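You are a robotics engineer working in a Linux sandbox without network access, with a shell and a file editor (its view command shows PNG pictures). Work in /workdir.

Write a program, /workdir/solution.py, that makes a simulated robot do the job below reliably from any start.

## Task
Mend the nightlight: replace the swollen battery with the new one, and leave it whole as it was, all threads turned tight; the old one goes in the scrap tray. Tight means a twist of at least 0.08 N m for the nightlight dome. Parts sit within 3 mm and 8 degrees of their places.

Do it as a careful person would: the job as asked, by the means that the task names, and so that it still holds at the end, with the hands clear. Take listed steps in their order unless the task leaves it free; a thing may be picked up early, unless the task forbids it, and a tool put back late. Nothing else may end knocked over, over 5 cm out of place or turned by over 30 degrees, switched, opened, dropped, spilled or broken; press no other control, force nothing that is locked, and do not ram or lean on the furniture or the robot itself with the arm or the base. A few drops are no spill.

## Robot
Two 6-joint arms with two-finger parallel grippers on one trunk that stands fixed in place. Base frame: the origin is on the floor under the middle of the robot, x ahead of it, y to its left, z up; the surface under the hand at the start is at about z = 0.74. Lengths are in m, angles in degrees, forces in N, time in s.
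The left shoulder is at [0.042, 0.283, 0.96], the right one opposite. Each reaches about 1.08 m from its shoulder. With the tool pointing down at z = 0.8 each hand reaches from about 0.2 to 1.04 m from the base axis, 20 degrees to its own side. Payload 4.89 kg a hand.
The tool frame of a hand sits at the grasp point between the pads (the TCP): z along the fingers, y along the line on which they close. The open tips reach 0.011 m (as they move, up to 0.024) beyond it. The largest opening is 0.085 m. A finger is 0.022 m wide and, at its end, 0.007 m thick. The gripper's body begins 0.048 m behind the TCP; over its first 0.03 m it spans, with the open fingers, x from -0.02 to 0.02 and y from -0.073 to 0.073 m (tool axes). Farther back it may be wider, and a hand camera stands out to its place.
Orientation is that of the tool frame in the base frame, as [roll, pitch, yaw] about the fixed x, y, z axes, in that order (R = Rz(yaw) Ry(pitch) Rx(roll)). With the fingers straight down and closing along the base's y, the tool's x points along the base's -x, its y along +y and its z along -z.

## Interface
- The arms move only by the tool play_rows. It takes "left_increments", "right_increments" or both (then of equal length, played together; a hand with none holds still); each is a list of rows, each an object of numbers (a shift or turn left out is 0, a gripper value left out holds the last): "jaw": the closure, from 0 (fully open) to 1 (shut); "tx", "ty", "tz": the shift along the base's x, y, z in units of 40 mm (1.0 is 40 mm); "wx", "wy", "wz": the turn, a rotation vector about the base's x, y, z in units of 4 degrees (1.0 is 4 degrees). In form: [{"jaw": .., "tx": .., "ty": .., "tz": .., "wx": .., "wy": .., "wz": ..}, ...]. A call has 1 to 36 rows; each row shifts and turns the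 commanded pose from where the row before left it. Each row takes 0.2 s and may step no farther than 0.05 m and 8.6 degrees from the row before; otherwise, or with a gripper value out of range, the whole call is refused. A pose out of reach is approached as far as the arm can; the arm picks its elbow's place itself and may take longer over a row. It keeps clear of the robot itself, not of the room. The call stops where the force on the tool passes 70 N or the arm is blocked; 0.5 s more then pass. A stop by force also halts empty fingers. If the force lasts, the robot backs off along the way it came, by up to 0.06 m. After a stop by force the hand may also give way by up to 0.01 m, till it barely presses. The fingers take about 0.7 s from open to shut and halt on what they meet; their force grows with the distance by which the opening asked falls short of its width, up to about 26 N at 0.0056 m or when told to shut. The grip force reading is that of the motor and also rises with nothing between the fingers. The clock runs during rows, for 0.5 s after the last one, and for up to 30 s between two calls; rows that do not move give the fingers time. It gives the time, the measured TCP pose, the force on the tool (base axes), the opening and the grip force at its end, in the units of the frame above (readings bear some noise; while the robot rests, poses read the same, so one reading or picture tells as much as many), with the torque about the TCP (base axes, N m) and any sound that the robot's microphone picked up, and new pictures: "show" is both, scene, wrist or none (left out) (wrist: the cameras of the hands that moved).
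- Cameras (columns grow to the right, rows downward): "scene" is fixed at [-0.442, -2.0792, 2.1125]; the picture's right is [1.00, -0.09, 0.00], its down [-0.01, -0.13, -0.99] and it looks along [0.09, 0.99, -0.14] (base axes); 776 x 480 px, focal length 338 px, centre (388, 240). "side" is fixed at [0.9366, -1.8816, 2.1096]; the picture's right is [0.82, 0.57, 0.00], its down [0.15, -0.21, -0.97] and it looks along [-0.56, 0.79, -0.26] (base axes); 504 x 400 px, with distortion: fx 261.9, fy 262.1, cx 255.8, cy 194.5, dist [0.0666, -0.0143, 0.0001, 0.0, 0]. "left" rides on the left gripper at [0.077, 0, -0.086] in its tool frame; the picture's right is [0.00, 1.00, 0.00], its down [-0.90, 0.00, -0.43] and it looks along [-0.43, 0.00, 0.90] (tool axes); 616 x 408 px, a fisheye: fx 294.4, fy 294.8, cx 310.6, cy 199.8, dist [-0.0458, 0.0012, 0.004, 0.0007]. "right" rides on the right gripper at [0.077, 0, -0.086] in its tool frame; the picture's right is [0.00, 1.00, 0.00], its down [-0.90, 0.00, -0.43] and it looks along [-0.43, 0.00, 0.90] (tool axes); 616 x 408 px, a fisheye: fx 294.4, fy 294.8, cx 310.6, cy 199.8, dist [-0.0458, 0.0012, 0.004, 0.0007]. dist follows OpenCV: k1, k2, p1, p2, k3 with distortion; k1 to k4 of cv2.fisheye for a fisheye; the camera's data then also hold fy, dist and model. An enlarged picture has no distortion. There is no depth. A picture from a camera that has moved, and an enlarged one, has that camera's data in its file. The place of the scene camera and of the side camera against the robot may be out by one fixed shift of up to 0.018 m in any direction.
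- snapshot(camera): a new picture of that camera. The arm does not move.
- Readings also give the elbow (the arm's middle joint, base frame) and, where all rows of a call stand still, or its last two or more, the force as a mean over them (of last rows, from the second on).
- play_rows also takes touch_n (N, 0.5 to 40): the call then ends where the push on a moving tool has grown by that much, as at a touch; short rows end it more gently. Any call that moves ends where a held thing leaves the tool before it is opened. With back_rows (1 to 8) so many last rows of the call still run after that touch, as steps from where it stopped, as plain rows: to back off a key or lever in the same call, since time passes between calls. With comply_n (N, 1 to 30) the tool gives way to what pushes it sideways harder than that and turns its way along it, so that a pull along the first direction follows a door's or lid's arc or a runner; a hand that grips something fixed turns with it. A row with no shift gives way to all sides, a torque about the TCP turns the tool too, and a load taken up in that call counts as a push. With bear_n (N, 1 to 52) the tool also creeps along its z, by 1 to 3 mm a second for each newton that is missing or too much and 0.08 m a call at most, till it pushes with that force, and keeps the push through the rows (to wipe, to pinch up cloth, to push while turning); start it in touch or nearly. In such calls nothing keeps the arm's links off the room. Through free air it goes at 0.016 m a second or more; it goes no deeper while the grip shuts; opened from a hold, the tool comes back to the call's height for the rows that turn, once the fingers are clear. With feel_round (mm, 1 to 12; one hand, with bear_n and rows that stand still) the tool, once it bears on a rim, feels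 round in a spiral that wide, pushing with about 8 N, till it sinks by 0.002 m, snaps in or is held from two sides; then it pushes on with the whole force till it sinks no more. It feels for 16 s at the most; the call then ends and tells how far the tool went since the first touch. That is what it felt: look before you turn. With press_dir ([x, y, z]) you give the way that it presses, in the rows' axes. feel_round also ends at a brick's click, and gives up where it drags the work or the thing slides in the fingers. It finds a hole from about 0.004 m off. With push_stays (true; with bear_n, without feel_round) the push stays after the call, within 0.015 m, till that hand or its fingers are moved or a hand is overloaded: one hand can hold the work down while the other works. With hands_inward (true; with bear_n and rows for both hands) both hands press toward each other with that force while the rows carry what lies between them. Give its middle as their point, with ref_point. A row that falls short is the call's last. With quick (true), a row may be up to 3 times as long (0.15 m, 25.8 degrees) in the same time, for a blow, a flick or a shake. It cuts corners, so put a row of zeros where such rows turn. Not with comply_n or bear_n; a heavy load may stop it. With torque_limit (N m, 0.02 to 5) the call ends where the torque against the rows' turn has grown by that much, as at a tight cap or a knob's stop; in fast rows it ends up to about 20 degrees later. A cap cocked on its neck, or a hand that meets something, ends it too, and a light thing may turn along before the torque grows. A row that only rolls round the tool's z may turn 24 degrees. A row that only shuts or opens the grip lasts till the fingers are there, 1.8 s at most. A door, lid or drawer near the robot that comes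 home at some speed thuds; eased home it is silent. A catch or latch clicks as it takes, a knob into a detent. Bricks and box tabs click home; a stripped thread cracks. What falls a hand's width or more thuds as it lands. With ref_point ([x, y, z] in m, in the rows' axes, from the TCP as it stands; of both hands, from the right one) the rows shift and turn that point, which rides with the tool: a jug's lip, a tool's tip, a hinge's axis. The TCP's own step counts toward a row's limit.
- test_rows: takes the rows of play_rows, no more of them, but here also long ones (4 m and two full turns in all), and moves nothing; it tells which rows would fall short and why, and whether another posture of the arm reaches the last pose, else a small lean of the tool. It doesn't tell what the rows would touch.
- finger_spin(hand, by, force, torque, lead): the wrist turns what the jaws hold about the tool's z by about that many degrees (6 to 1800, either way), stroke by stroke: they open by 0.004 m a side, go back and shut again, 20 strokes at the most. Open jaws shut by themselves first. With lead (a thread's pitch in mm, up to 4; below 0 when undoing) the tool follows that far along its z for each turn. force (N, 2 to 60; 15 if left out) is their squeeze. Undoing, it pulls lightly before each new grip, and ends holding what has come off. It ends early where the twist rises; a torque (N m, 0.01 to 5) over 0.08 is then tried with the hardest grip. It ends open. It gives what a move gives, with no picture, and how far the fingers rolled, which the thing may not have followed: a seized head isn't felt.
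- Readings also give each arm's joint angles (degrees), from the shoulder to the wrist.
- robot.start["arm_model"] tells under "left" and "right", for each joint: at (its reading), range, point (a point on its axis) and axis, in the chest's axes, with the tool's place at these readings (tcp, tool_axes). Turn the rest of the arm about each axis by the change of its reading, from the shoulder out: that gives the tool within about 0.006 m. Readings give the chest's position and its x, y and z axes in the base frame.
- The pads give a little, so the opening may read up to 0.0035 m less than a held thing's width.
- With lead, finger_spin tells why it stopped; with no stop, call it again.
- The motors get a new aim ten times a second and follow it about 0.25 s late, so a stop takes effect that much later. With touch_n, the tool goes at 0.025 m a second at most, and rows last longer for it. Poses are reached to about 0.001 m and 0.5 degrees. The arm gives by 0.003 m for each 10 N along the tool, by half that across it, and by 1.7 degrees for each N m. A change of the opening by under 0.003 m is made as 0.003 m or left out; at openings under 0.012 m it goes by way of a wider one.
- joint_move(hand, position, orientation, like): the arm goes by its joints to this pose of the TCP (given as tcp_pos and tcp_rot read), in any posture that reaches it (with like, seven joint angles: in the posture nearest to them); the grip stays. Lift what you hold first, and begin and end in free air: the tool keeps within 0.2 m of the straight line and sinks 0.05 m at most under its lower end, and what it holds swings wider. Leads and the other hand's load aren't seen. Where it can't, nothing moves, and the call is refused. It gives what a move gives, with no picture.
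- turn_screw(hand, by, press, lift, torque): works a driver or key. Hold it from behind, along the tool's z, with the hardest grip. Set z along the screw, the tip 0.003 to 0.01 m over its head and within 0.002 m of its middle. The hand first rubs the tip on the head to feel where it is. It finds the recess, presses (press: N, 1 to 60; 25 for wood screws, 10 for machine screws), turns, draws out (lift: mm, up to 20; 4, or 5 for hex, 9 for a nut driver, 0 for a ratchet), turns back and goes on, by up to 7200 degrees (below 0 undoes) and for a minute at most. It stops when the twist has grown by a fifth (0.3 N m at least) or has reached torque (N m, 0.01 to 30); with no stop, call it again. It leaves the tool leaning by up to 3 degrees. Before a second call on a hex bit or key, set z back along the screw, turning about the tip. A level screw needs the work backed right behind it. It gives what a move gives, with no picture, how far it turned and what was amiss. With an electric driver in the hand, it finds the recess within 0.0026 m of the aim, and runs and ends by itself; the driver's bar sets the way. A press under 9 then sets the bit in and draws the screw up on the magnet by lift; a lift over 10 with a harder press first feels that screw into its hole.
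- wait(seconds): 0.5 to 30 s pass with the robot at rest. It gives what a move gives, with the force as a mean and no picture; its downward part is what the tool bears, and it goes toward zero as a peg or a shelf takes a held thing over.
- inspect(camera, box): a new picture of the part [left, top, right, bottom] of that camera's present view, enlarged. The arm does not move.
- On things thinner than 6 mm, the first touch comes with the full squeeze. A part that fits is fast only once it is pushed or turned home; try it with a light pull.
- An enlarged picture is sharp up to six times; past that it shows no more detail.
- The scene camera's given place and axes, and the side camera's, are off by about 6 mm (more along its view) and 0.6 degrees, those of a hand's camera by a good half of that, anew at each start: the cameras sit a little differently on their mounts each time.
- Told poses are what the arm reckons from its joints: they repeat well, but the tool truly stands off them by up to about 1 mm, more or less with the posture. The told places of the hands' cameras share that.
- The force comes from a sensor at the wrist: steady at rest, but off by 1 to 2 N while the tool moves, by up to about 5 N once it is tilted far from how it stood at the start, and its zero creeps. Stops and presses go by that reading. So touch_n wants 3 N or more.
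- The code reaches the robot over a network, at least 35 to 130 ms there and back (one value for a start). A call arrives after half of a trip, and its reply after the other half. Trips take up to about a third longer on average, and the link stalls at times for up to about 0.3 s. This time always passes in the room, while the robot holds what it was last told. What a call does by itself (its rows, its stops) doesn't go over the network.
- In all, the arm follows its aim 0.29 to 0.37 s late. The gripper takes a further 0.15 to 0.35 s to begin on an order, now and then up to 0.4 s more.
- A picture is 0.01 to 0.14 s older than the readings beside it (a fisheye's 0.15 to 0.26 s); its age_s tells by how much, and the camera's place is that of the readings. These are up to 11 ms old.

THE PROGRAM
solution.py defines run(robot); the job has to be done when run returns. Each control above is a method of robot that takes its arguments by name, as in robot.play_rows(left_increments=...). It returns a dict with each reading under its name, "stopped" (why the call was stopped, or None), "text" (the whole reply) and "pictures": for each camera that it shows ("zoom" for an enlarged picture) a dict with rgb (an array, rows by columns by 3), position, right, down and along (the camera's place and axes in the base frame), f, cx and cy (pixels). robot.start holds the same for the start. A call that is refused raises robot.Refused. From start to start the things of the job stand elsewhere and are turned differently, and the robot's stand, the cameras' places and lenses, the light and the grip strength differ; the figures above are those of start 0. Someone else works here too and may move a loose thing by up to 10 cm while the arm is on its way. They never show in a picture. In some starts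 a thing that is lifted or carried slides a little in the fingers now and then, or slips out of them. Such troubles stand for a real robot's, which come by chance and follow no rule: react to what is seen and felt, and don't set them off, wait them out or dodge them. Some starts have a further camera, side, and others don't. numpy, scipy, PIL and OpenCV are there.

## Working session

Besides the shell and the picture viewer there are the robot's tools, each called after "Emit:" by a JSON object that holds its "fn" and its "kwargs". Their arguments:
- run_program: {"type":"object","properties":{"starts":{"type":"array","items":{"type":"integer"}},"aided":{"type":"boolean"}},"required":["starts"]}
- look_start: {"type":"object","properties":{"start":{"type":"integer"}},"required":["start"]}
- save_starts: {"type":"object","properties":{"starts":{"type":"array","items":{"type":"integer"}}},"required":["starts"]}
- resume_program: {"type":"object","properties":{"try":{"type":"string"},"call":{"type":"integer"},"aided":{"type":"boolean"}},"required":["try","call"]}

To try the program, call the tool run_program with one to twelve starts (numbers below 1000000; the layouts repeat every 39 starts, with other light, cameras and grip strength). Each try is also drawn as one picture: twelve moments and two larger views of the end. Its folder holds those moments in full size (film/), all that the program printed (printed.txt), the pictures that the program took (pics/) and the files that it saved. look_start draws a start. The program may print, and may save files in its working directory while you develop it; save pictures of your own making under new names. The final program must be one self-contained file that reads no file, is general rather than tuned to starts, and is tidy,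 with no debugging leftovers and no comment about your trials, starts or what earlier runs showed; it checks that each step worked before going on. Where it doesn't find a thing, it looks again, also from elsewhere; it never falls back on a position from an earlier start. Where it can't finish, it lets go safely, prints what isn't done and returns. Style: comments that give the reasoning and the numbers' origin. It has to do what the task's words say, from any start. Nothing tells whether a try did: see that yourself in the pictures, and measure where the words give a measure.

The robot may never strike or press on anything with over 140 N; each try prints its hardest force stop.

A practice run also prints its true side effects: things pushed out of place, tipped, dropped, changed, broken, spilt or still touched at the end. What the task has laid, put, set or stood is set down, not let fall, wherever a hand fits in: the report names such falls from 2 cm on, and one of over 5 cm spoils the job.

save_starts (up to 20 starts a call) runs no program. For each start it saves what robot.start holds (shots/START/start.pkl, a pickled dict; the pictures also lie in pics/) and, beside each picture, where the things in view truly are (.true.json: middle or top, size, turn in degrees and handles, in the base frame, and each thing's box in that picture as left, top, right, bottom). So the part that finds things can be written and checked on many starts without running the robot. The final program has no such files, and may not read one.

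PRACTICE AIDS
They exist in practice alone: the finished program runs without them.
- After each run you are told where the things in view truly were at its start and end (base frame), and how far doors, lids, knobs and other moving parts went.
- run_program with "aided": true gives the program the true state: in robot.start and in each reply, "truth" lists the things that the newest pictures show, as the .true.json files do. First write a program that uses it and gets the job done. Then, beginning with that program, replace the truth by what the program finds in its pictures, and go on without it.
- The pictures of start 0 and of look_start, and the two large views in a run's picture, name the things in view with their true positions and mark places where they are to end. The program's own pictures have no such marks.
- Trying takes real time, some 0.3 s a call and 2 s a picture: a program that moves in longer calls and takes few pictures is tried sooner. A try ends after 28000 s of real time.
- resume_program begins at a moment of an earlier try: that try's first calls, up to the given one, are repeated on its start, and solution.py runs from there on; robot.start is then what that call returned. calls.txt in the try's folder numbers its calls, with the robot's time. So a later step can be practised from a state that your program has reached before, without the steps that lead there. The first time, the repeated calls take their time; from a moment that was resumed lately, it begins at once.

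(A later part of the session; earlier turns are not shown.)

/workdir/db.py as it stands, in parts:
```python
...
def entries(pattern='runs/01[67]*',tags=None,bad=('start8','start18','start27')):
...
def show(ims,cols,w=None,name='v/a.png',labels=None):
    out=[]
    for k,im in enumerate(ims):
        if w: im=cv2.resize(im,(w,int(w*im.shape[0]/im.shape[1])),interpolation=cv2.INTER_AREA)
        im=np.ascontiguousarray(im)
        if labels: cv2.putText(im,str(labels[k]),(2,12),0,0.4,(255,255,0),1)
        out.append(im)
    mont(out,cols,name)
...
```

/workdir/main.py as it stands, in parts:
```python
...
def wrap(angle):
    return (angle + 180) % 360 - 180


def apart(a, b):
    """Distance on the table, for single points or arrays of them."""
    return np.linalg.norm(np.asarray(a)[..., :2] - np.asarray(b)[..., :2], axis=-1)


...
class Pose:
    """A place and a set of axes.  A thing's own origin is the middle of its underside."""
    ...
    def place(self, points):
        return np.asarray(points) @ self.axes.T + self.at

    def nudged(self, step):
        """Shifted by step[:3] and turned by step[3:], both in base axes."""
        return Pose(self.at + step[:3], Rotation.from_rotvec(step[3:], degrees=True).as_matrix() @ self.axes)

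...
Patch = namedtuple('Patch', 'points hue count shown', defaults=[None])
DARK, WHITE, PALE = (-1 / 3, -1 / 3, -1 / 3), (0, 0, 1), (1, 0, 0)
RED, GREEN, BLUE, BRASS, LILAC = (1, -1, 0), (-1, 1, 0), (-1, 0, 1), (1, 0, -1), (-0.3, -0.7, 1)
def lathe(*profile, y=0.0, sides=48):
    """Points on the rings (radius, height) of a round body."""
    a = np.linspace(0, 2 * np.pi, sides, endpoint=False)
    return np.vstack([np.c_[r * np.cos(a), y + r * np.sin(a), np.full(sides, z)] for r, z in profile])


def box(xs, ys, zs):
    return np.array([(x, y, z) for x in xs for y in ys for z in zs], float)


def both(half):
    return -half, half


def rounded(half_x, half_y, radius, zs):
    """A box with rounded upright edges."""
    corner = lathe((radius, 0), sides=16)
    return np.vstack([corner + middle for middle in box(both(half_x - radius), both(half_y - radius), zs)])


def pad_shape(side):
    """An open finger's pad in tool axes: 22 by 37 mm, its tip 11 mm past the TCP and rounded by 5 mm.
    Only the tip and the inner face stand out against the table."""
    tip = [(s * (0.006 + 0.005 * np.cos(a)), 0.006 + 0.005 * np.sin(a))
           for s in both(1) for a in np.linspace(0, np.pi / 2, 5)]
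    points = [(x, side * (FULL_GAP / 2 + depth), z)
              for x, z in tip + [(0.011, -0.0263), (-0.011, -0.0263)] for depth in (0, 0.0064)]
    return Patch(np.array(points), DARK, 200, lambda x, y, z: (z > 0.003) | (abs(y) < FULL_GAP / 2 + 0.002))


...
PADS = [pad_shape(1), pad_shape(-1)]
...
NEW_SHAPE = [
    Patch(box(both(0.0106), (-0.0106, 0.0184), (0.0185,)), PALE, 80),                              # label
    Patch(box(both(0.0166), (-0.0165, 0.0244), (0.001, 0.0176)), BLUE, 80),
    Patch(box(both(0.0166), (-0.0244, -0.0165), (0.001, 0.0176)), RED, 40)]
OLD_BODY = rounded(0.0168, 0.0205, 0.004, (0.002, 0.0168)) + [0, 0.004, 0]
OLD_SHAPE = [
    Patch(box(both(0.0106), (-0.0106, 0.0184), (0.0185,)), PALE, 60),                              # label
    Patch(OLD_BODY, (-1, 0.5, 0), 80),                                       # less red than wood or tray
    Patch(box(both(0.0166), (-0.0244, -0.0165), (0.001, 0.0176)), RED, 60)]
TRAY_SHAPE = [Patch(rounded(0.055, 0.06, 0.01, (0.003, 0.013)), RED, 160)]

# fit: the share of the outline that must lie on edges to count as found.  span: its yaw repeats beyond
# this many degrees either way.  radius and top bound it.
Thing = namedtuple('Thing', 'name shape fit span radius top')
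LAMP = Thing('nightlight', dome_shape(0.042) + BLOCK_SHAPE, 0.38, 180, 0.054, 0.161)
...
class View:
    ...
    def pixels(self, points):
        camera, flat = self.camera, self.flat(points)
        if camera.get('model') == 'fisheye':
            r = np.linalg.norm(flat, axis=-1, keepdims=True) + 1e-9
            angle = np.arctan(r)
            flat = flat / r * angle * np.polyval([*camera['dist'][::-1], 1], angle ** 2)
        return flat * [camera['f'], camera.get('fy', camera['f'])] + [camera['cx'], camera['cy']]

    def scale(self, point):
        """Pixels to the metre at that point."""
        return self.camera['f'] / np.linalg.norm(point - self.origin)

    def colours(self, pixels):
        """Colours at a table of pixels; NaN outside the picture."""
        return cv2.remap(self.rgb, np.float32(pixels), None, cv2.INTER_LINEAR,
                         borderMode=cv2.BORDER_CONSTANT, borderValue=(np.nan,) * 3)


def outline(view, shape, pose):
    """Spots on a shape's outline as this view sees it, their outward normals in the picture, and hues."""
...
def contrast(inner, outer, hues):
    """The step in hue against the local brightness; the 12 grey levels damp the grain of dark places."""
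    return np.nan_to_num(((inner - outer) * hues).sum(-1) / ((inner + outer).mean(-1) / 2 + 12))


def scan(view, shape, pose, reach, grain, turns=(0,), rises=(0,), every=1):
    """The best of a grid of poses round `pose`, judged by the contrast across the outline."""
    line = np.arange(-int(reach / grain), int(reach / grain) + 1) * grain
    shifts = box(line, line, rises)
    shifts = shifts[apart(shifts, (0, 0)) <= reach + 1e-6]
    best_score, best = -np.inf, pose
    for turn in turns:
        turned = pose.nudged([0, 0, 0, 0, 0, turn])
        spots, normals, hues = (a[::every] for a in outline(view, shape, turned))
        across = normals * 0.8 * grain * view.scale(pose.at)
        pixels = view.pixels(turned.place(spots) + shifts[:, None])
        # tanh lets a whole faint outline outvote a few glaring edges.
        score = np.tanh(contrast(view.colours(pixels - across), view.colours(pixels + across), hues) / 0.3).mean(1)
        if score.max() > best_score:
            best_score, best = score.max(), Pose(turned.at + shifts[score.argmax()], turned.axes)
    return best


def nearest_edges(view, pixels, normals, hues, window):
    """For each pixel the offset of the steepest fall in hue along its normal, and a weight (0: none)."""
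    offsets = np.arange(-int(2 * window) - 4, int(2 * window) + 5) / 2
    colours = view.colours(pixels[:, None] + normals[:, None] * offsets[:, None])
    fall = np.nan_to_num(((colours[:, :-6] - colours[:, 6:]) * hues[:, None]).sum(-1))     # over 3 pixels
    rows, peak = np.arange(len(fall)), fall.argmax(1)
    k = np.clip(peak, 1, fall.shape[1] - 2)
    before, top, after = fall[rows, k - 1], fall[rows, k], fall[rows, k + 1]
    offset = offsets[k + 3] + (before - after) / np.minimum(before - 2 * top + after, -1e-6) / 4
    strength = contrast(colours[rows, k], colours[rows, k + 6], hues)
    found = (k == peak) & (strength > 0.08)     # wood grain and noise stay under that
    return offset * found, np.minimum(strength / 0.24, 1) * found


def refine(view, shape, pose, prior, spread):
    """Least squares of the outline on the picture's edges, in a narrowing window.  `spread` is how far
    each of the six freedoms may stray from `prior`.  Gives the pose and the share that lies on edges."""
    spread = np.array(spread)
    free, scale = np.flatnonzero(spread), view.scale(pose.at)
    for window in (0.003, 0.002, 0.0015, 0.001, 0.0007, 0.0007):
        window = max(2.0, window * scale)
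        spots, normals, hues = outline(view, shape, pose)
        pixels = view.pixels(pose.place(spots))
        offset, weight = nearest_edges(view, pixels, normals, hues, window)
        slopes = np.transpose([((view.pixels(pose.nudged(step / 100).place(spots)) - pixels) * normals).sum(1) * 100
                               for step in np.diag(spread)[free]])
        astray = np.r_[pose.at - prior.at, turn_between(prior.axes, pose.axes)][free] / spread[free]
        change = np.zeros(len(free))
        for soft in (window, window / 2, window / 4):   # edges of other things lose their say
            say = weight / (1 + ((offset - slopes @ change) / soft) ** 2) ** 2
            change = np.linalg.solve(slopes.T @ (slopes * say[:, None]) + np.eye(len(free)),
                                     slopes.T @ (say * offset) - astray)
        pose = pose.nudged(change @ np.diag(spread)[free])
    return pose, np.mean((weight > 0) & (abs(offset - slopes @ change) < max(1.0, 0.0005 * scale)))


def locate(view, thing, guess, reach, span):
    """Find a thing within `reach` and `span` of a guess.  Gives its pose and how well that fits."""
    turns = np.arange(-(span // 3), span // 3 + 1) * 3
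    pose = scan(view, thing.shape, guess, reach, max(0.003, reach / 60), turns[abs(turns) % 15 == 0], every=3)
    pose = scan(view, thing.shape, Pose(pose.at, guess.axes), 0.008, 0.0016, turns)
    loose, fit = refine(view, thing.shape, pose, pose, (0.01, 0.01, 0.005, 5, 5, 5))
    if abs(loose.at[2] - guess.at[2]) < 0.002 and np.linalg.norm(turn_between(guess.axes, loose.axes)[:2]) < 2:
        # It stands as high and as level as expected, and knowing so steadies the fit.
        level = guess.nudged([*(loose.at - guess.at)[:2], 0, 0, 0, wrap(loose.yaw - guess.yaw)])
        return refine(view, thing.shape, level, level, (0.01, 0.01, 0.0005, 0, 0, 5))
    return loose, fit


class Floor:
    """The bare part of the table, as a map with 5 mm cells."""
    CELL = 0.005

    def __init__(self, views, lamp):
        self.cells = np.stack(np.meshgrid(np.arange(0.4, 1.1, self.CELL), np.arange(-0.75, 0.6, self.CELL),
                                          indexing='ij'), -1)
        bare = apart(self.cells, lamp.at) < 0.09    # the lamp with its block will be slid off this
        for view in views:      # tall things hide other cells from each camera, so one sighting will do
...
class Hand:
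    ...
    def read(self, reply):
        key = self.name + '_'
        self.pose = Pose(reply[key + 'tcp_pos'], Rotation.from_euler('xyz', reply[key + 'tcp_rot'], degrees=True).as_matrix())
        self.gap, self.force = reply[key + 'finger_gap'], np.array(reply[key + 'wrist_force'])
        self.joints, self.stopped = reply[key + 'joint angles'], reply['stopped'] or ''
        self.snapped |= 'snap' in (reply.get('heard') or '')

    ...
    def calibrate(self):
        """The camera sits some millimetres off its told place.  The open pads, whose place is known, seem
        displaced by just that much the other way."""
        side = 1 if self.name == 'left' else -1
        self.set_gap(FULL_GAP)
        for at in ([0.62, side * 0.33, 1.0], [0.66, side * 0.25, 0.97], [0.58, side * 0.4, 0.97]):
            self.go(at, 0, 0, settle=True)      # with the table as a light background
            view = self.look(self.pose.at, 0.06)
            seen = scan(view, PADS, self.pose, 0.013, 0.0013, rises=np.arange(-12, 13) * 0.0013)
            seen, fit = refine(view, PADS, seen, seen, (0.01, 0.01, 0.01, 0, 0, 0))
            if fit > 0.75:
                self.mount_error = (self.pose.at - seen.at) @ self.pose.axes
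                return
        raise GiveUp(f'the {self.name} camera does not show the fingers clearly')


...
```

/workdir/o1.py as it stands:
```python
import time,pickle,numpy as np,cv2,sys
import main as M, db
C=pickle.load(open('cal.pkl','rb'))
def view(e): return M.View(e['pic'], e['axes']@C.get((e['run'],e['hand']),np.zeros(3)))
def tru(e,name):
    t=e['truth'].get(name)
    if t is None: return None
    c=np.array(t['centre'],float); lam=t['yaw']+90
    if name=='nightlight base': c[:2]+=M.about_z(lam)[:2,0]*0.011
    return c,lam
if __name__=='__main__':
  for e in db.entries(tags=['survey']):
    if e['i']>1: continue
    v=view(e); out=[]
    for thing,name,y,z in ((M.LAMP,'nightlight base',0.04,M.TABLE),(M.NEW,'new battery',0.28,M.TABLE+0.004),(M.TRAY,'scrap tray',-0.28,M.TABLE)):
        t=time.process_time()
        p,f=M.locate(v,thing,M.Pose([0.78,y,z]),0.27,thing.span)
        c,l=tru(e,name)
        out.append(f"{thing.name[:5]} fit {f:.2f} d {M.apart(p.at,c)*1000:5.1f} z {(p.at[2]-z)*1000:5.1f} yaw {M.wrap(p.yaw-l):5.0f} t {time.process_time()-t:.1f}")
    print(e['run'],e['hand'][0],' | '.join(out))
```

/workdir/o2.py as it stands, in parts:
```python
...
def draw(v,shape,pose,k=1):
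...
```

View /workdir/v/a.png

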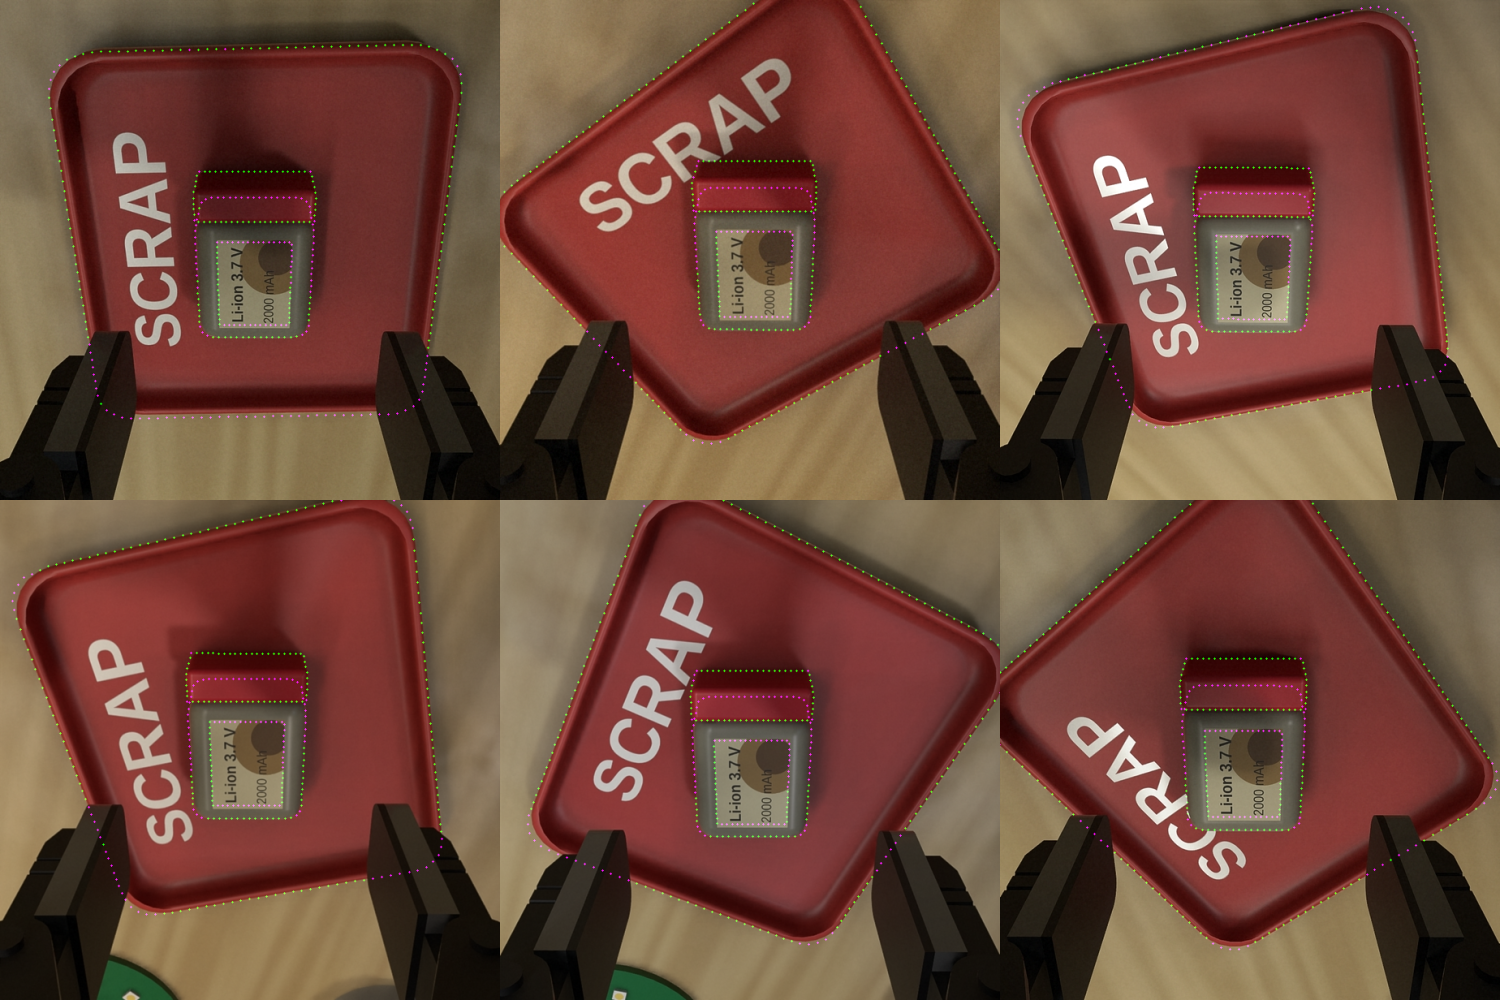

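```bash
cd /workdir && cat fitdims.py && cat > o3.py <<'EOF'
import numpy as np,cv2,sys
import main as M, db
from o1 import view,tru
def rect(v,pose,z,half=0.035,res=0.0001):
    a=np.arange(-half,half,res); X,Y=np.meshgrid(a,a)
    P=pose.place(np.stack([X,Y,np.full_like(X,z)],-1))
    return np.uint8(np.nan_to_num(v.colours(v.pixels(P))))
ims=[]
for tags,z0 in ((['old_parked'],0.744),(['old_on'],0.793)):
  acc=[]
  for e in db.entries(tags=tags):
    v=view(e); c,l=tru(e,'swollen battery')
    acc.append(rect(v,M.Pose([*c[:2],z0],yaw=l),0.018))
  ims+=[np.uint8(np.clip(np.mean(acc,0)*1.3,0,255))]
for im in ims:
    for k in range(0,700,50): 
        im[k,:12]=255; im[:12,k]=255
db.show(ims,2,700)
EOF
python3 o3.py
```

```text
import sys,inspect
from db import *; from shapes import *
import shapes
CFG={'dome':('nightlight dome',['knob','dome_held','dome_parked'],(0,)),'lens':('prism lens',['lens_on','lens_held','lens_parked'],np.arange(-15,15,3)),
'base':('nightlight base',['old_on','cradle','new_on'],(0,)),'board':('light board',['board_on','board_held','board_parked'],(0,)),'battery':('new battery',['new_parked','new_held','new_on'],(0,))}
def main(kind):
    name,tags,turns=CFG[kind]; f=getattr(shapes,kind)
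    par={k:float(v.default) for k,v in inspect.signature(f).parameters.items()}
    E=[]
    for k,e in enumerate(prepared(tags)):
        if e['run'].endswith('start1') and e['i']>34: continue
        if len(E)<36 and np.random.RandomState(k).rand()<{'dome':0.42,'lens':0.45,'base':0.8,'board':0.45,'battery':0.6}[kind]:
            e['t']=true_pose(e,name); e['p']=scan(e['view'],f(),e['t'],0.003,turns,grain=0.001); E.append(e)
    def run(par):
        sh=f(**par); out=[]
        for e in E:
            d={}; p,q=refine(e['view'],sh,e['p'],[0.01,0.01,0.0002,0,0,3],prior=Pose(e['t'].at,e['p'].axes),windows=(0.002,0.001,0.001),debug=d); out.append((p,q,d))
        return out
    def cost(par): return np.mean([np.mean(np.where(d['good'],np.minimum(np.abs(d['res'])*1000,0.6),0.6)) for p,q,d in run(par)])
    c=cost(par); print(len(E),c)
    for st in (1,0.5,0.2):
        for rep in range(2):
            for j in par:
                for s in (1,-1):
                    moved=False
                    while True:
                        y={**par,j:round(par[j]+s*st,2)}; cy=cost(y)
                        if cy<c-1e-4: par,c,moved=y,cy,True
                        else: break
                    if moved: break
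        print(kind,st,par,round(c,3),flush=True)
    out=run(par)
    err=np.array([np.r_[about_z(e['t'].yaw).T@(p.at-e['t'].at)*1000,wrap(p.yaw-e['t'].yaw),q] for e,(p,q,d) in zip(E,out)])
    print('mean',err.mean(0).round(2),'sd',err.std(0).round(2))
    show([crop(e['view'],d) for e,(p,q,d) in zip(E,out)][:8],4,name=f'v/{kind}.png')
for k in sys.argv[1:]: main(k)
```

View /workdir/v/a.png

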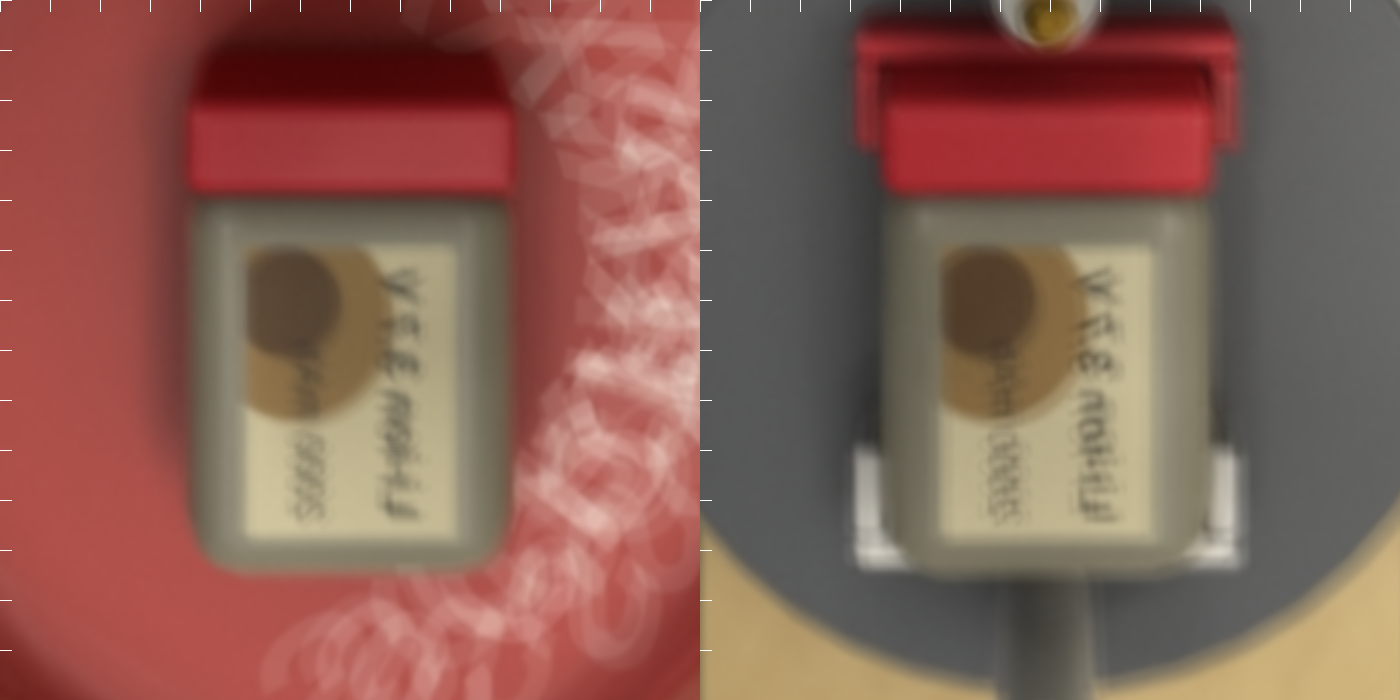

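```bash
cd /workdir && python3 - <<'EOF'
s=open('main.py').read()
old=s[s.index("def rounded(half_x"):s.index("def pad_shape")]
new='''def rounded(corners, radius):
    """A box with rounded edges: balls of that radius at its inner corners."""
    a = np.linspace(-np.pi / 2, np.pi / 2, 7)
    ball = lathe(*zip(radius * np.cos(a), radius * np.sin(a)), sides=16)
    return np.vstack([ball + corner for corner in corners])


'''
s=s.replace(old,new)
old=s[s.index("OLD_BODY ="):s.index("# fit: the share")]
new='''OLD_SHAPE = [
    Patch(NEW_SHAPE[0].points, PALE, 90, lambda x, y, z: (x > 0.004) | (y > 0.008)),     # label, but for its stain
    Patch(rounded(box(both(0.012), both(0.02), (0.005, 0.013)), 0.005), (-1, 0.5, 0), 70,  # less red than wood or tray
          lambda x, y, z: y > -0.014),
    Patch(box(both(0.0166), (-0.0244, -0.016), (0.001, 0.0176)), RED, 60)]
TRAY_SHAPE = [Patch(np.vstack([lathe((0.01, 0.003), (0.01, 0.012), sides=16) + corner
                               for corner in box(both(0.0445), both(0.0495), (0,))]), RED, 160)]

'''
s=s.replace(old,new)
open('main.py','w').write(s)
EOF
cat > o4.py <<'EOF'
import time,pickle,numpy as np,cv2,sys
import main as M, db
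from o1 import view,tru
from o2 import draw
CFG={'dome':(M.DOME,'nightlight dome',0.0595,['knob','dome_held','dome_parked']),'lens':(M.LENS,'prism lens',0.016,['lens_on','lens_held','lens_parked']),
'board':(M.BOARD,'light board',0.014,['board_on','board_held','board_parked']),'new':(M.NEW,'new battery',0.009,['new_parked','new_held','new_on']),
'old':(M.OLD,'swollen battery',0.009,['old_on','old_held','old_parked']),'base':(M.BASE,'nightlight base',None,['old_on','cradle','new_on','base']),
'lamp':(M.LAMP,'nightlight base',None,['lamp']),'tray':(M.TRAY,'scrap tray',None,['old_parked'])}
def truepose(e,name,h):
    c,l=tru(e,name); return M.Pose([*c[:2],M.TABLE if h is None else c[2]-h],yaw=l)
def ev(kind,pattern='runs/01[67]*'):
    thing,name,h,tags=CFG[kind]; R={}; W=[]
    rs=np.random.RandomState(0)
    for e in db.entries(pattern,tags=tags):
        if e['run'].endswith('start1') and e['i']>34: continue
        v=view(e); t=truepose(e,name,h); g=t.nudged([*rs.randn(2)*0.004,0,0,0,rs.randn()*3])
        t0=time.process_time(); p,f=M.locate(v,thing,g,0.03,thing.span); dt=time.process_time()-t0
        d=(p.at-t.at)@M.Pose([0,0,0],yaw=np.degrees(np.arctan2(-e['axes'][0,1],e['axes'][1,1]))).axes*1000
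        R.setdefault(e['tag'],[]).append([*d,M.wrap(p.yaw-t.yaw) if thing.span>15 else 0,p.lean,f,dt]); W.append((f,e['run'],e['i'],draw(v,thing.shape,p)))
    for k,r in R.items():
        r=np.array(r); print(f"{kind:5s} {k:12s} n {len(r):2d} mean {r.mean(0)[:5].round(1)} sd {r.std(0)[:5].round(1)} max {abs(r).max(0)[:5].round(1)} fit {r[:,5].mean():.2f} min {r[:,5].min():.2f} t {r[:,6].mean():.1f}")
    W.sort(key=lambda w:w[0]); db.show([w[3] for w in W[:4]+W[len(W)//2:len(W)//2+4]],4,380,name=f'v/{kind}.png',labels=[w[:3] for w in W[:4]+W[len(W)//2:len(W)//2+4]])
if __name__=='__main__':
    np.set_printoptions(suppress=True)
    for k in sys.argv[1:]: ev(k)
EOF
(python3 o4.py old tray dome lens > v/1.txt &  python3 o4.py board new base lamp > v/2.txt; wait); cat v/1.txt v/2.txt
```

```text
old   old_on       n 11 mean [ 3.2  0.2 -1.  -0.2  3.6] sd [4.7 0.7 4.2 0.5 4.2] max [ 9.   1.5  7.5  1.3 15.5] fit 0.53 min 0.41 t 0.2
old   old_held     n 22 mean [  5.    1.3  -1.  -15.1   1.2] sd [ 9.5  3.5  1.7 71.6  2.2] max [ 29.7  10.3   4.5 175.8   7.7] fit 0.73 min 0.32 t 0.2
old   old_parked   n 11 mean [ 0.2  0.  -0.7 -0.1  1.2] sd [0.7 0.6 0.3 0.1 1.1] max [1.5 1.1 1.2 0.3 2.3] fit 0.89 min 0.77 t 0.2
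tray  old_parked   n 11 mean [-0.3  0.2  1.2 -0.1  0. ] sd [0.4 0.7 0.4 0.3 0.1] max [1.1 1.4 2.2 0.5 0.2] fit 0.71 min 0.60 t 0.1
dome  knob         n 24 mean [ 0.2  0.2 -0.4  0.   0.1] sd [0.7 0.7 0.7 0.  0.4] max [2.  2.8 2.7 0.  2. ] fit 0.74 min 0.40 t 0.0
dome  dome_held    n 42 mean [-0.1  0.1  0.2  0.   0. ] sd [0.6 0.6 0.4 0.  0. ] max [1.3 1.1 1.3 0.  0. ] fit 0.54 min 0.26 t 0.0
dome  dome_parked  n 21 mean [-0.2  0.3  0.4  0.   0. ] sd [0.5 0.4 0.3 0.  0. ] max [1.  1.1 0.8 0.  0. ] fit 0.74 min 0.65 t 0.0
lens  lens_on      n 21 mean [ 0.2  0.1 -0.2  0.   0.9] sd [0.6 0.7 0.3 0.  2.6] max [ 1.3  1.4  0.7  0.  10.1] fit 0.58 min 0.51 t 0.0
lens  lens_held    n 42 mean [0.2 0.1 0.  0.  0.7] sd [0.7 0.5 0.4 0.  1.9] max [ 2.3  1.   1.4  0.  10.2] fit 0.63 min 0.47 t 0.0
lens  lens_parked  n 21 mean [ 1.  -0.  -1.   0.   3.2] sd [1.5 0.6 1.2 0.  3.8] max [ 4.6  1.4  3.9  0.  14.2] fit 0.54 min 0.47 t 0.0
board board_on     n 21 mean [ 0.1  0.1 -0.  -4.3  0. ] sd [ 0.5  0.5  0.4 10.4  0. ] max [ 1.3  1.2  1.  30.   0. ] fit 0.88 min 0.84 t 0.2
board board_held   n 42 mean [ 0.2  0.1 -0.1 -0.1  0. ] sd [0.4 0.5 0.5 0.3 0. ] max [0.9 1.4 1.3 0.7 0. ] fit 0.83 min 0.80 t 0.2
board board_parked n 23 mean [ 0.   0.2 -0.2 -0.1  0. ] sd [0.4 0.7 0.3 0.3 0. ] max [0.8 1.4 0.6 0.5 0. ] fit 0.98 min 0.68 t 0.2
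new   new_parked   n 11 mean [-0.7 -0.3 -0.  16.5  0. ] sd [ 2.3  0.3  0.3 51.6  0. ] max [  7.6   0.8   0.6 179.8   0. ] fit 0.89 min 0.81 t 0.2
new   new_held     n 22 mean [-0.1 -0.  -0.3 -8.1  0. ] sd [ 1.7  0.4  0.4 37.5  0. ] max [  7.2   1.1   1.  179.7   0. ] fit 0.84 min 0.76 t 0.2
new   new_on       n 22 mean [-1.7  0.1  0.  -8.2  0. ] sd [ 3.4  0.6  0.3 85.2  0. ] max [  8.8   1.5   0.8 180.    0. ] fit 0.81 min 0.69 t 0.2
base  old_on       n 11 mean [-0.1  0.2  0.2 -0.   0. ] sd [0.5 0.6 0.4 0.2 0. ] max [1.1 1.  1.2 0.5 0. ] fit 0.71 min 0.69 t 0.3
base  cradle       n 11 mean [ 0.4 -0.4 -0.1  0.1  0. ] sd [0.5 0.6 0.2 0.2 0. ] max [1.1 1.4 0.5 0.4 0. ] fit 0.65 min 0.61 t 0.3
base  new_on       n 22 mean [ 0.3 -0.   0.1  0.1  0. ] sd [0.6 0.4 0.4 0.4 0. ] max [1.4 1.  1.1 1.  0. ] fit 0.75 min 0.67 t 0.3
base  base         n 11 mean [ 0.6 -0.3 -0.   0.1  0. ] sd [0.7 0.9 0.3 0.5 0. ] max [2.  1.5 0.7 0.9 0. ] fit 0.55 min 0.50 t 0.3
lamp  lamp         n 28 mean [0.7 0.1 0.1 0.3 0. ] sd [0.8 0.5 0.5 0.5 0. ] max [1.9 1.3 1.4 1.6 0. ] fit 0.65 min 0.56 t 0.3
```

View /workdir/v/old.png

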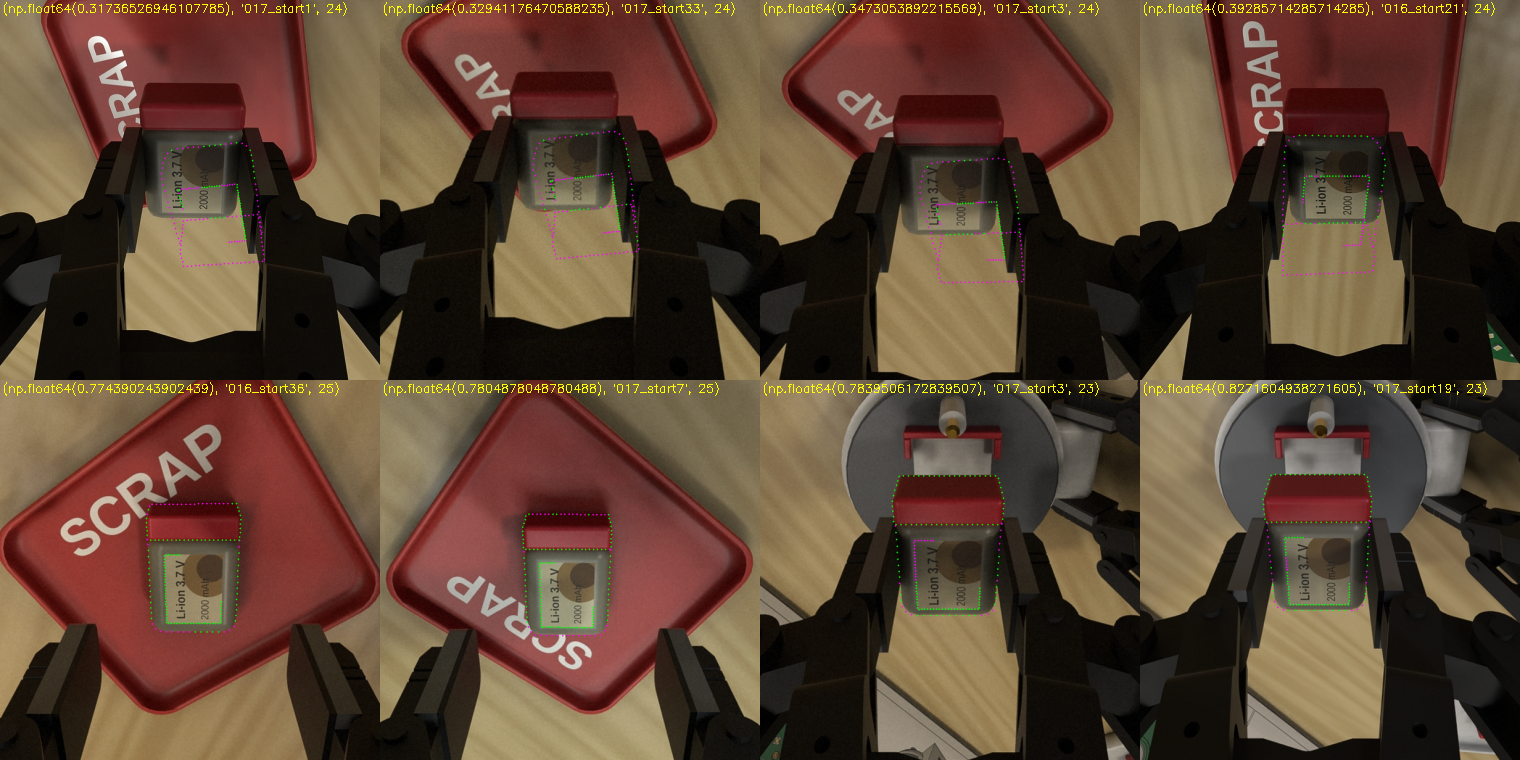

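View /workdir/v/lens.png

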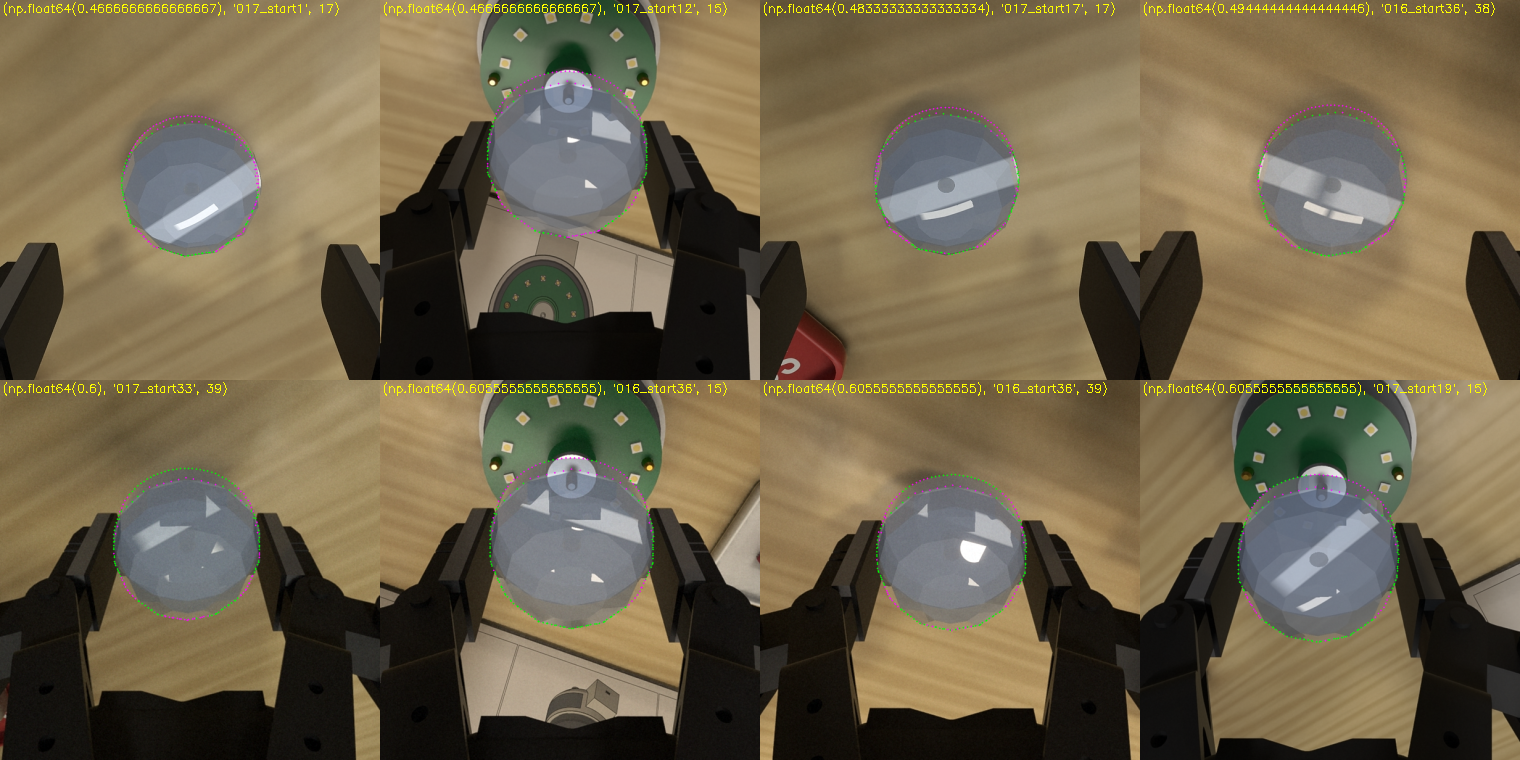

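View /workdir/v/dome.png

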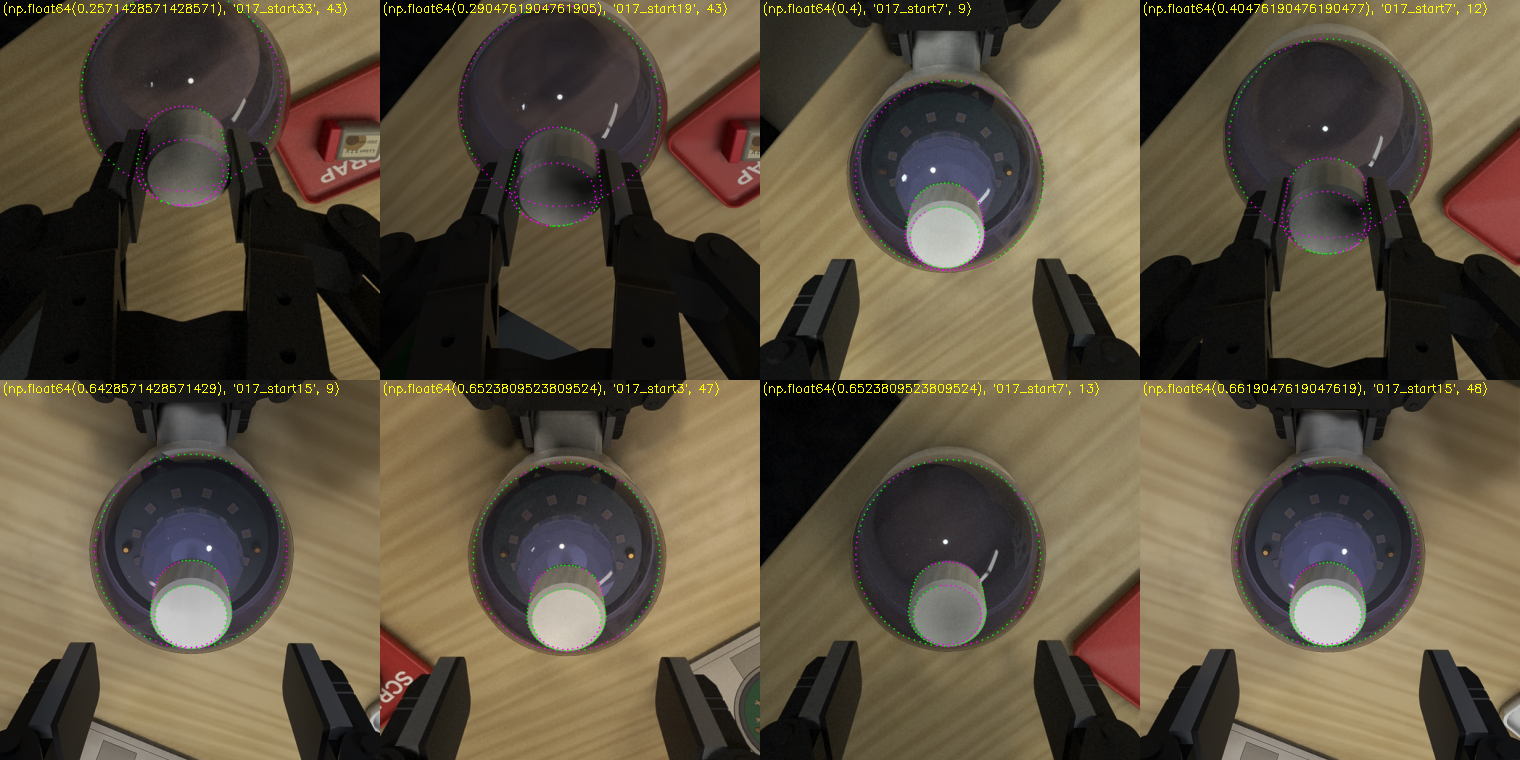

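```bash
cd /workdir && python3 - <<'EOF'
s=open('main.py').read()
old=s[s.index("def scan(view"):s.index("def nearest_edges")]
new='''def scan(view, shape, pose, reach, grain, turns=(0,), rises=(0,), every=1):
    """Try a grid of poses round `pose`, judged by the contrast across the outline.  Gives the best place
    for each turn that beats its neighbours, the likeliest first."""
    line = np.arange(-int(reach / grain), int(reach / grain) + 1) * grain
    shifts = box(line, line, rises)
    shifts = shifts[apart(shifts, (0, 0)) <= reach + 1e-6]
    scores, poses = [], []
    for turn in turns:
        turned = pose.nudged([0, 0, 0, 0, 0, turn])
        spots, normals, hues = (a[::every] for a in outline(view, shape, turned))
        across = normals * 0.8 * grain * view.scale(pose.at)
        pixels = view.pixels(turned.place(spots) + shifts[:, None])
        # tanh lets a whole faint outline outvote a few glaring edges.
        score = np.tanh(contrast(view.colours(pixels - across), view.colours(pixels + across), hues) / 0.3).mean(1)
        scores.append(score.max())
        poses.append(Pose(turned.at + shifts[score.argmax()], turned.axes))
    return [poses[k] for k in np.argsort(scores)[::-1] if scores[k] == max(scores[max(k - 2, 0):k + 3])]


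'''
s=s.replace(old,new)
old=s[s.index("def locate(view"):s.index("class Floor")]
new='''def locate(view, thing, guess, reach, span):
    """Find a thing within `reach` and `span` of a guess.  Gives its pose and how well that fits."""
    turns = np.arange(-(span // 3), span // 3 + 1) * 3
    rough = scan(view, thing.shape, guess, reach, max(0.003, reach / 60), turns[turns % 15 == 0], every=3)[0]
    # Several turns look alike at first: a battery end for end, the board with its twelve LEDs.
    leads = scan(view, thing.shape, Pose(rough.at, guess.axes), 0.012, 0.0016, turns, every=2)[:7]
    loose, loose_fit = max((refine(view, thing.shape, lead, (0.01, 0.01, 0.005, 5, 5, 5)) for lead in leads),
                           key=lambda found: found[1])
    # Height and lean show weakly in one picture.  They are taken as expected unless that fits clearly worse.
    ray = loose.at - view.origin
    at = view.origin + ray * (guess.at[2] - view.origin[2]) / ray[2]
    level = guess.nudged([*(at - guess.at), 0, 0, wrap(loose.yaw - guess.yaw)])
    level, level_fit = refine(view, thing.shape, level, (0.01, 0.01, 0.0005, 0, 0, 5))
    return (level, level_fit) if level_fit > loose_fit - 0.08 else (loose, loose_fit)


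'''
s=s.replace(old,new)
s=s.replace('''def refine(view, shape, pose, prior, spread):
    """Least squares of the outline on the picture's edges, in a narrowing window.  `spread` is how far
    each of the six freedoms may stray from `prior`.  Gives the pose and the share that lies on edges."""
    spread = np.array(spread)
''','''def refine(view, shape, prior, spread):
    """Least squares of the outline on the picture's edges, in a narrowing window.  `spread` is how far
    each of the six freedoms may stray from `prior`.  Gives the pose and the share that lies on edges."""
    pose, spread = prior, np.array(spread)
''')
s=s.replace('''rises=np.arange(-12, 13) * 0.0013)
            seen, fit = refine(view, PADS, seen, seen, (''','''rises=np.arange(-12, 13) * 0.0013)[0]
            seen, fit = refine(view, PADS, seen, (''')
open('main.py','w').write(s)
EOF
(python3 o4.py old tray dome lens > v/1.txt &  python3 o4.py board new base lamp > v/2.txt; wait); cat v/1.txt v/2.txt
```

```text
old   old_on       n 11 mean [ 4.3  0.2 -2.4 -0.   2.3] sd [3.  0.7 1.9 0.3 4.3] max [ 9.   1.5  6.6  0.5 15.5] fit 0.54 min 0.41 t 0.3
old   old_held     n 22 mean [  4.3   1.6  -0.6 -27.7   0. ] sd [ 8.4  3.5  0.5 60.8  0. ] max [ 26.2  10.3   1.5 179.8   0. ] fit 0.71 min 0.23 t 0.3
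old   old_parked   n 11 mean [ 0.3  0.  -0.8 -0.   1.1] sd [0.7 0.6 0.5 0.1 1. ] max [1.5 1.2 1.6 0.3 2.3] fit 0.92 min 0.87 t 0.3
tray  old_parked   n 11 mean [-0.4  0.2  1.3 -0.1  0.2] sd [0.4 0.7 0.4 0.3 0.4] max [1.1 1.4 2.3 0.5 1.4] fit 0.74 min 0.64 t 0.1
dome  knob         n 24 mean [ 0.2  0.3 -0.4  0.   0.1] sd [0.8 0.7 0.7 0.  0.4] max [2.  2.8 2.7 0.  2. ] fit 0.74 min 0.40 t 0.0
dome  dome_held    n 42 mean [-0.2  0.   0.4  0.   0.2] sd [0.6 1.  0.9 0.  0.6] max [2.  3.7 5.2 0.  2.9] fit 0.56 min 0.36 t 0.0
dome  dome_parked  n 21 mean [-0.2  0.3  0.4  0.   0. ] sd [0.5 0.4 0.3 0.  0. ] max [1.  1.1 0.9 0.  0. ] fit 0.74 min 0.65 t 0.0
lens  lens_on      n 21 mean [ 0.2  0.1 -0.2  0.   0. ] sd [0.6 0.7 0.5 0.  0.1] max [1.8 1.4 1.6 0.  0.3] fit 0.59 min 0.51 t 0.0
lens  lens_held    n 42 mean [0.3 0.1 0.1 0.  0. ] sd [0.5 0.5 0.4 0.  0. ] max [2.  1.  1.4 0.  0. ] fit 0.63 min 0.46 t 0.0
lens  lens_parked  n 21 mean [ 0.1 -0.1  0.   0.   0. ] sd [0.5 0.5 0.3 0.  0. ] max [1.6 1.  0.8 0.  0. ] fit 0.55 min 0.48 t 0.0
board board_on     n 21 mean [ 0.1  0.1 -0.  -0.   0. ] sd [0.5 0.5 0.4 0.3 0. ] max [1.3 1.2 1.  0.5 0. ] fit 0.89 min 0.84 t 0.3
board board_held   n 42 mean [ 0.2  0.1 -0.1 -0.1  0. ] sd [0.4 0.5 0.5 0.3 0. ] max [0.9 1.4 1.3 0.7 0. ] fit 0.83 min 0.79 t 0.3
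board board_parked n 23 mean [ 0.   0.2 -0.2 -0.1  0. ] sd [0.4 0.7 0.3 0.3 0. ] max [0.8 1.4 0.6 0.5 0. ] fit 0.98 min 0.68 t 0.3
new   new_parked   n 11 mean [ 0.  -0.3 -0.   0.1  0. ] sd [0.6 0.3 0.3 0.3 0. ] max [0.9 0.8 0.5 0.8 0. ] fit 0.90 min 0.88 t 0.3
new   new_held     n 22 mean [ 0.3 -0.  -0.3  0.1  0. ] sd [0.6 0.4 0.4 0.2 0. ] max [1.1 1.1 1.  0.6 0. ] fit 0.84 min 0.82 t 0.3
new   new_on       n 22 mean [0.1 0.1 0.  0.  0. ] sd [0.5 0.6 0.4 0.4 0. ] max [0.9 1.5 0.9 0.9 0. ] fit 0.83 min 0.77 t 0.3
base  old_on       n 11 mean [-0.1  0.2  0.2 -0.   0. ] sd [0.5 0.6 0.4 0.2 0. ] max [1.1 1.  1.2 0.5 0. ] fit 0.71 min 0.69 t 0.4
base  cradle       n 11 mean [ 0.4 -0.4 -0.1  0.1  0. ] sd [0.5 0.6 0.2 0.2 0. ] max [1.1 1.4 0.5 0.4 0. ] fit 0.65 min 0.61 t 0.4
base  new_on       n 22 mean [ 0.3 -0.   0.1  0.1  0. ] sd [0.6 0.4 0.4 0.4 0. ] max [1.4 1.  1.1 1.  0. ] fit 0.75 min 0.67 t 0.4
base  base         n 11 mean [ 0.6 -0.3 -0.   0.1  0. ] sd [0.7 0.9 0.3 0.5 0. ] max [2.  1.5 0.7 0.9 0. ] fit 0.55 min 0.50 t 0.4
lamp  lamp         n 28 mean [0.7 0.1 0.1 0.3 0. ] sd [0.8 0.5 0.5 0.5 0. ] max [1.9 1.3 1.4 1.6 0. ] fit 0.65 min 0.56 t 0.4
```

```bash
cd /workdir && cat > o5.py <<'EOF'
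import numpy as np,cv2,sys
import main as M, db
from o1 import view,tru
from o2 import draw
from o4 import truepose
ims=[];lab=[]
for e in db.entries(tags=['old_on']):
    v=view(e); t=truepose(e,'swollen battery',0.009)
    p,f=M.locate(v,M.OLD,t,0.03,180); q,g=M.refine(v,M.OLD_SHAPE,t,(0.01,0.01,0.0005,0,0,5))
    print(np.round((p.at-t.at)*1000,1),round(f,2),np.round((q.at-t.at)*1000,1),round(g,2))
    u,w=v.pixels(t.at+[0,0,0.01]).astype(int); n=int(0.04*v.scale(t.at))
    for x in (p,q): ims.append(draw(v,M.OLD_SHAPE,x)[w-n:w+n,u-n:u+n])
db.show(ims[:8],4,380)
EOF
python3 o5.py
```

```text
[ 8.8  7.4 -2.4] 0.38 [-0.9  0.4 -1.1] 0.63
[-3.3  4.7 -3.1] 0.47 [-1.8 -0.  -0.8] 0.6
[-0.4  0.8 -0.9] 0.61 [-0.4  0.8 -0.9] 0.61
[-1.2  6.1 -3. ] 0.47 [-0.3  1.4 -0.8] 0.6
[-1.4  5.9 -0.2] 0.38 [ 0.2  1.7 -1. ] 0.63
[ 2.4  5.6 -2.9] 0.45 [ 0.3  0.8 -0.2] 0.6
[ 0.1  0.5 -1. ] 0.65 [ 0.2  0.5 -1. ] 0.65
[-0.5 -0.4 -0.7] 0.6 [-0.5 -0.4 -0.7] 0.61
[ 0.4  1.7 -0.9] 0.64 [ 0.4  1.7 -0.9] 0.63
[ 2.8  4.7 -3. ] 0.46 [ 0.   0.9 -1. ] 0.6
[ 4.4  3.6 -0.2] 0.36 [ 1.   0.2 -1. ] 0.62
```

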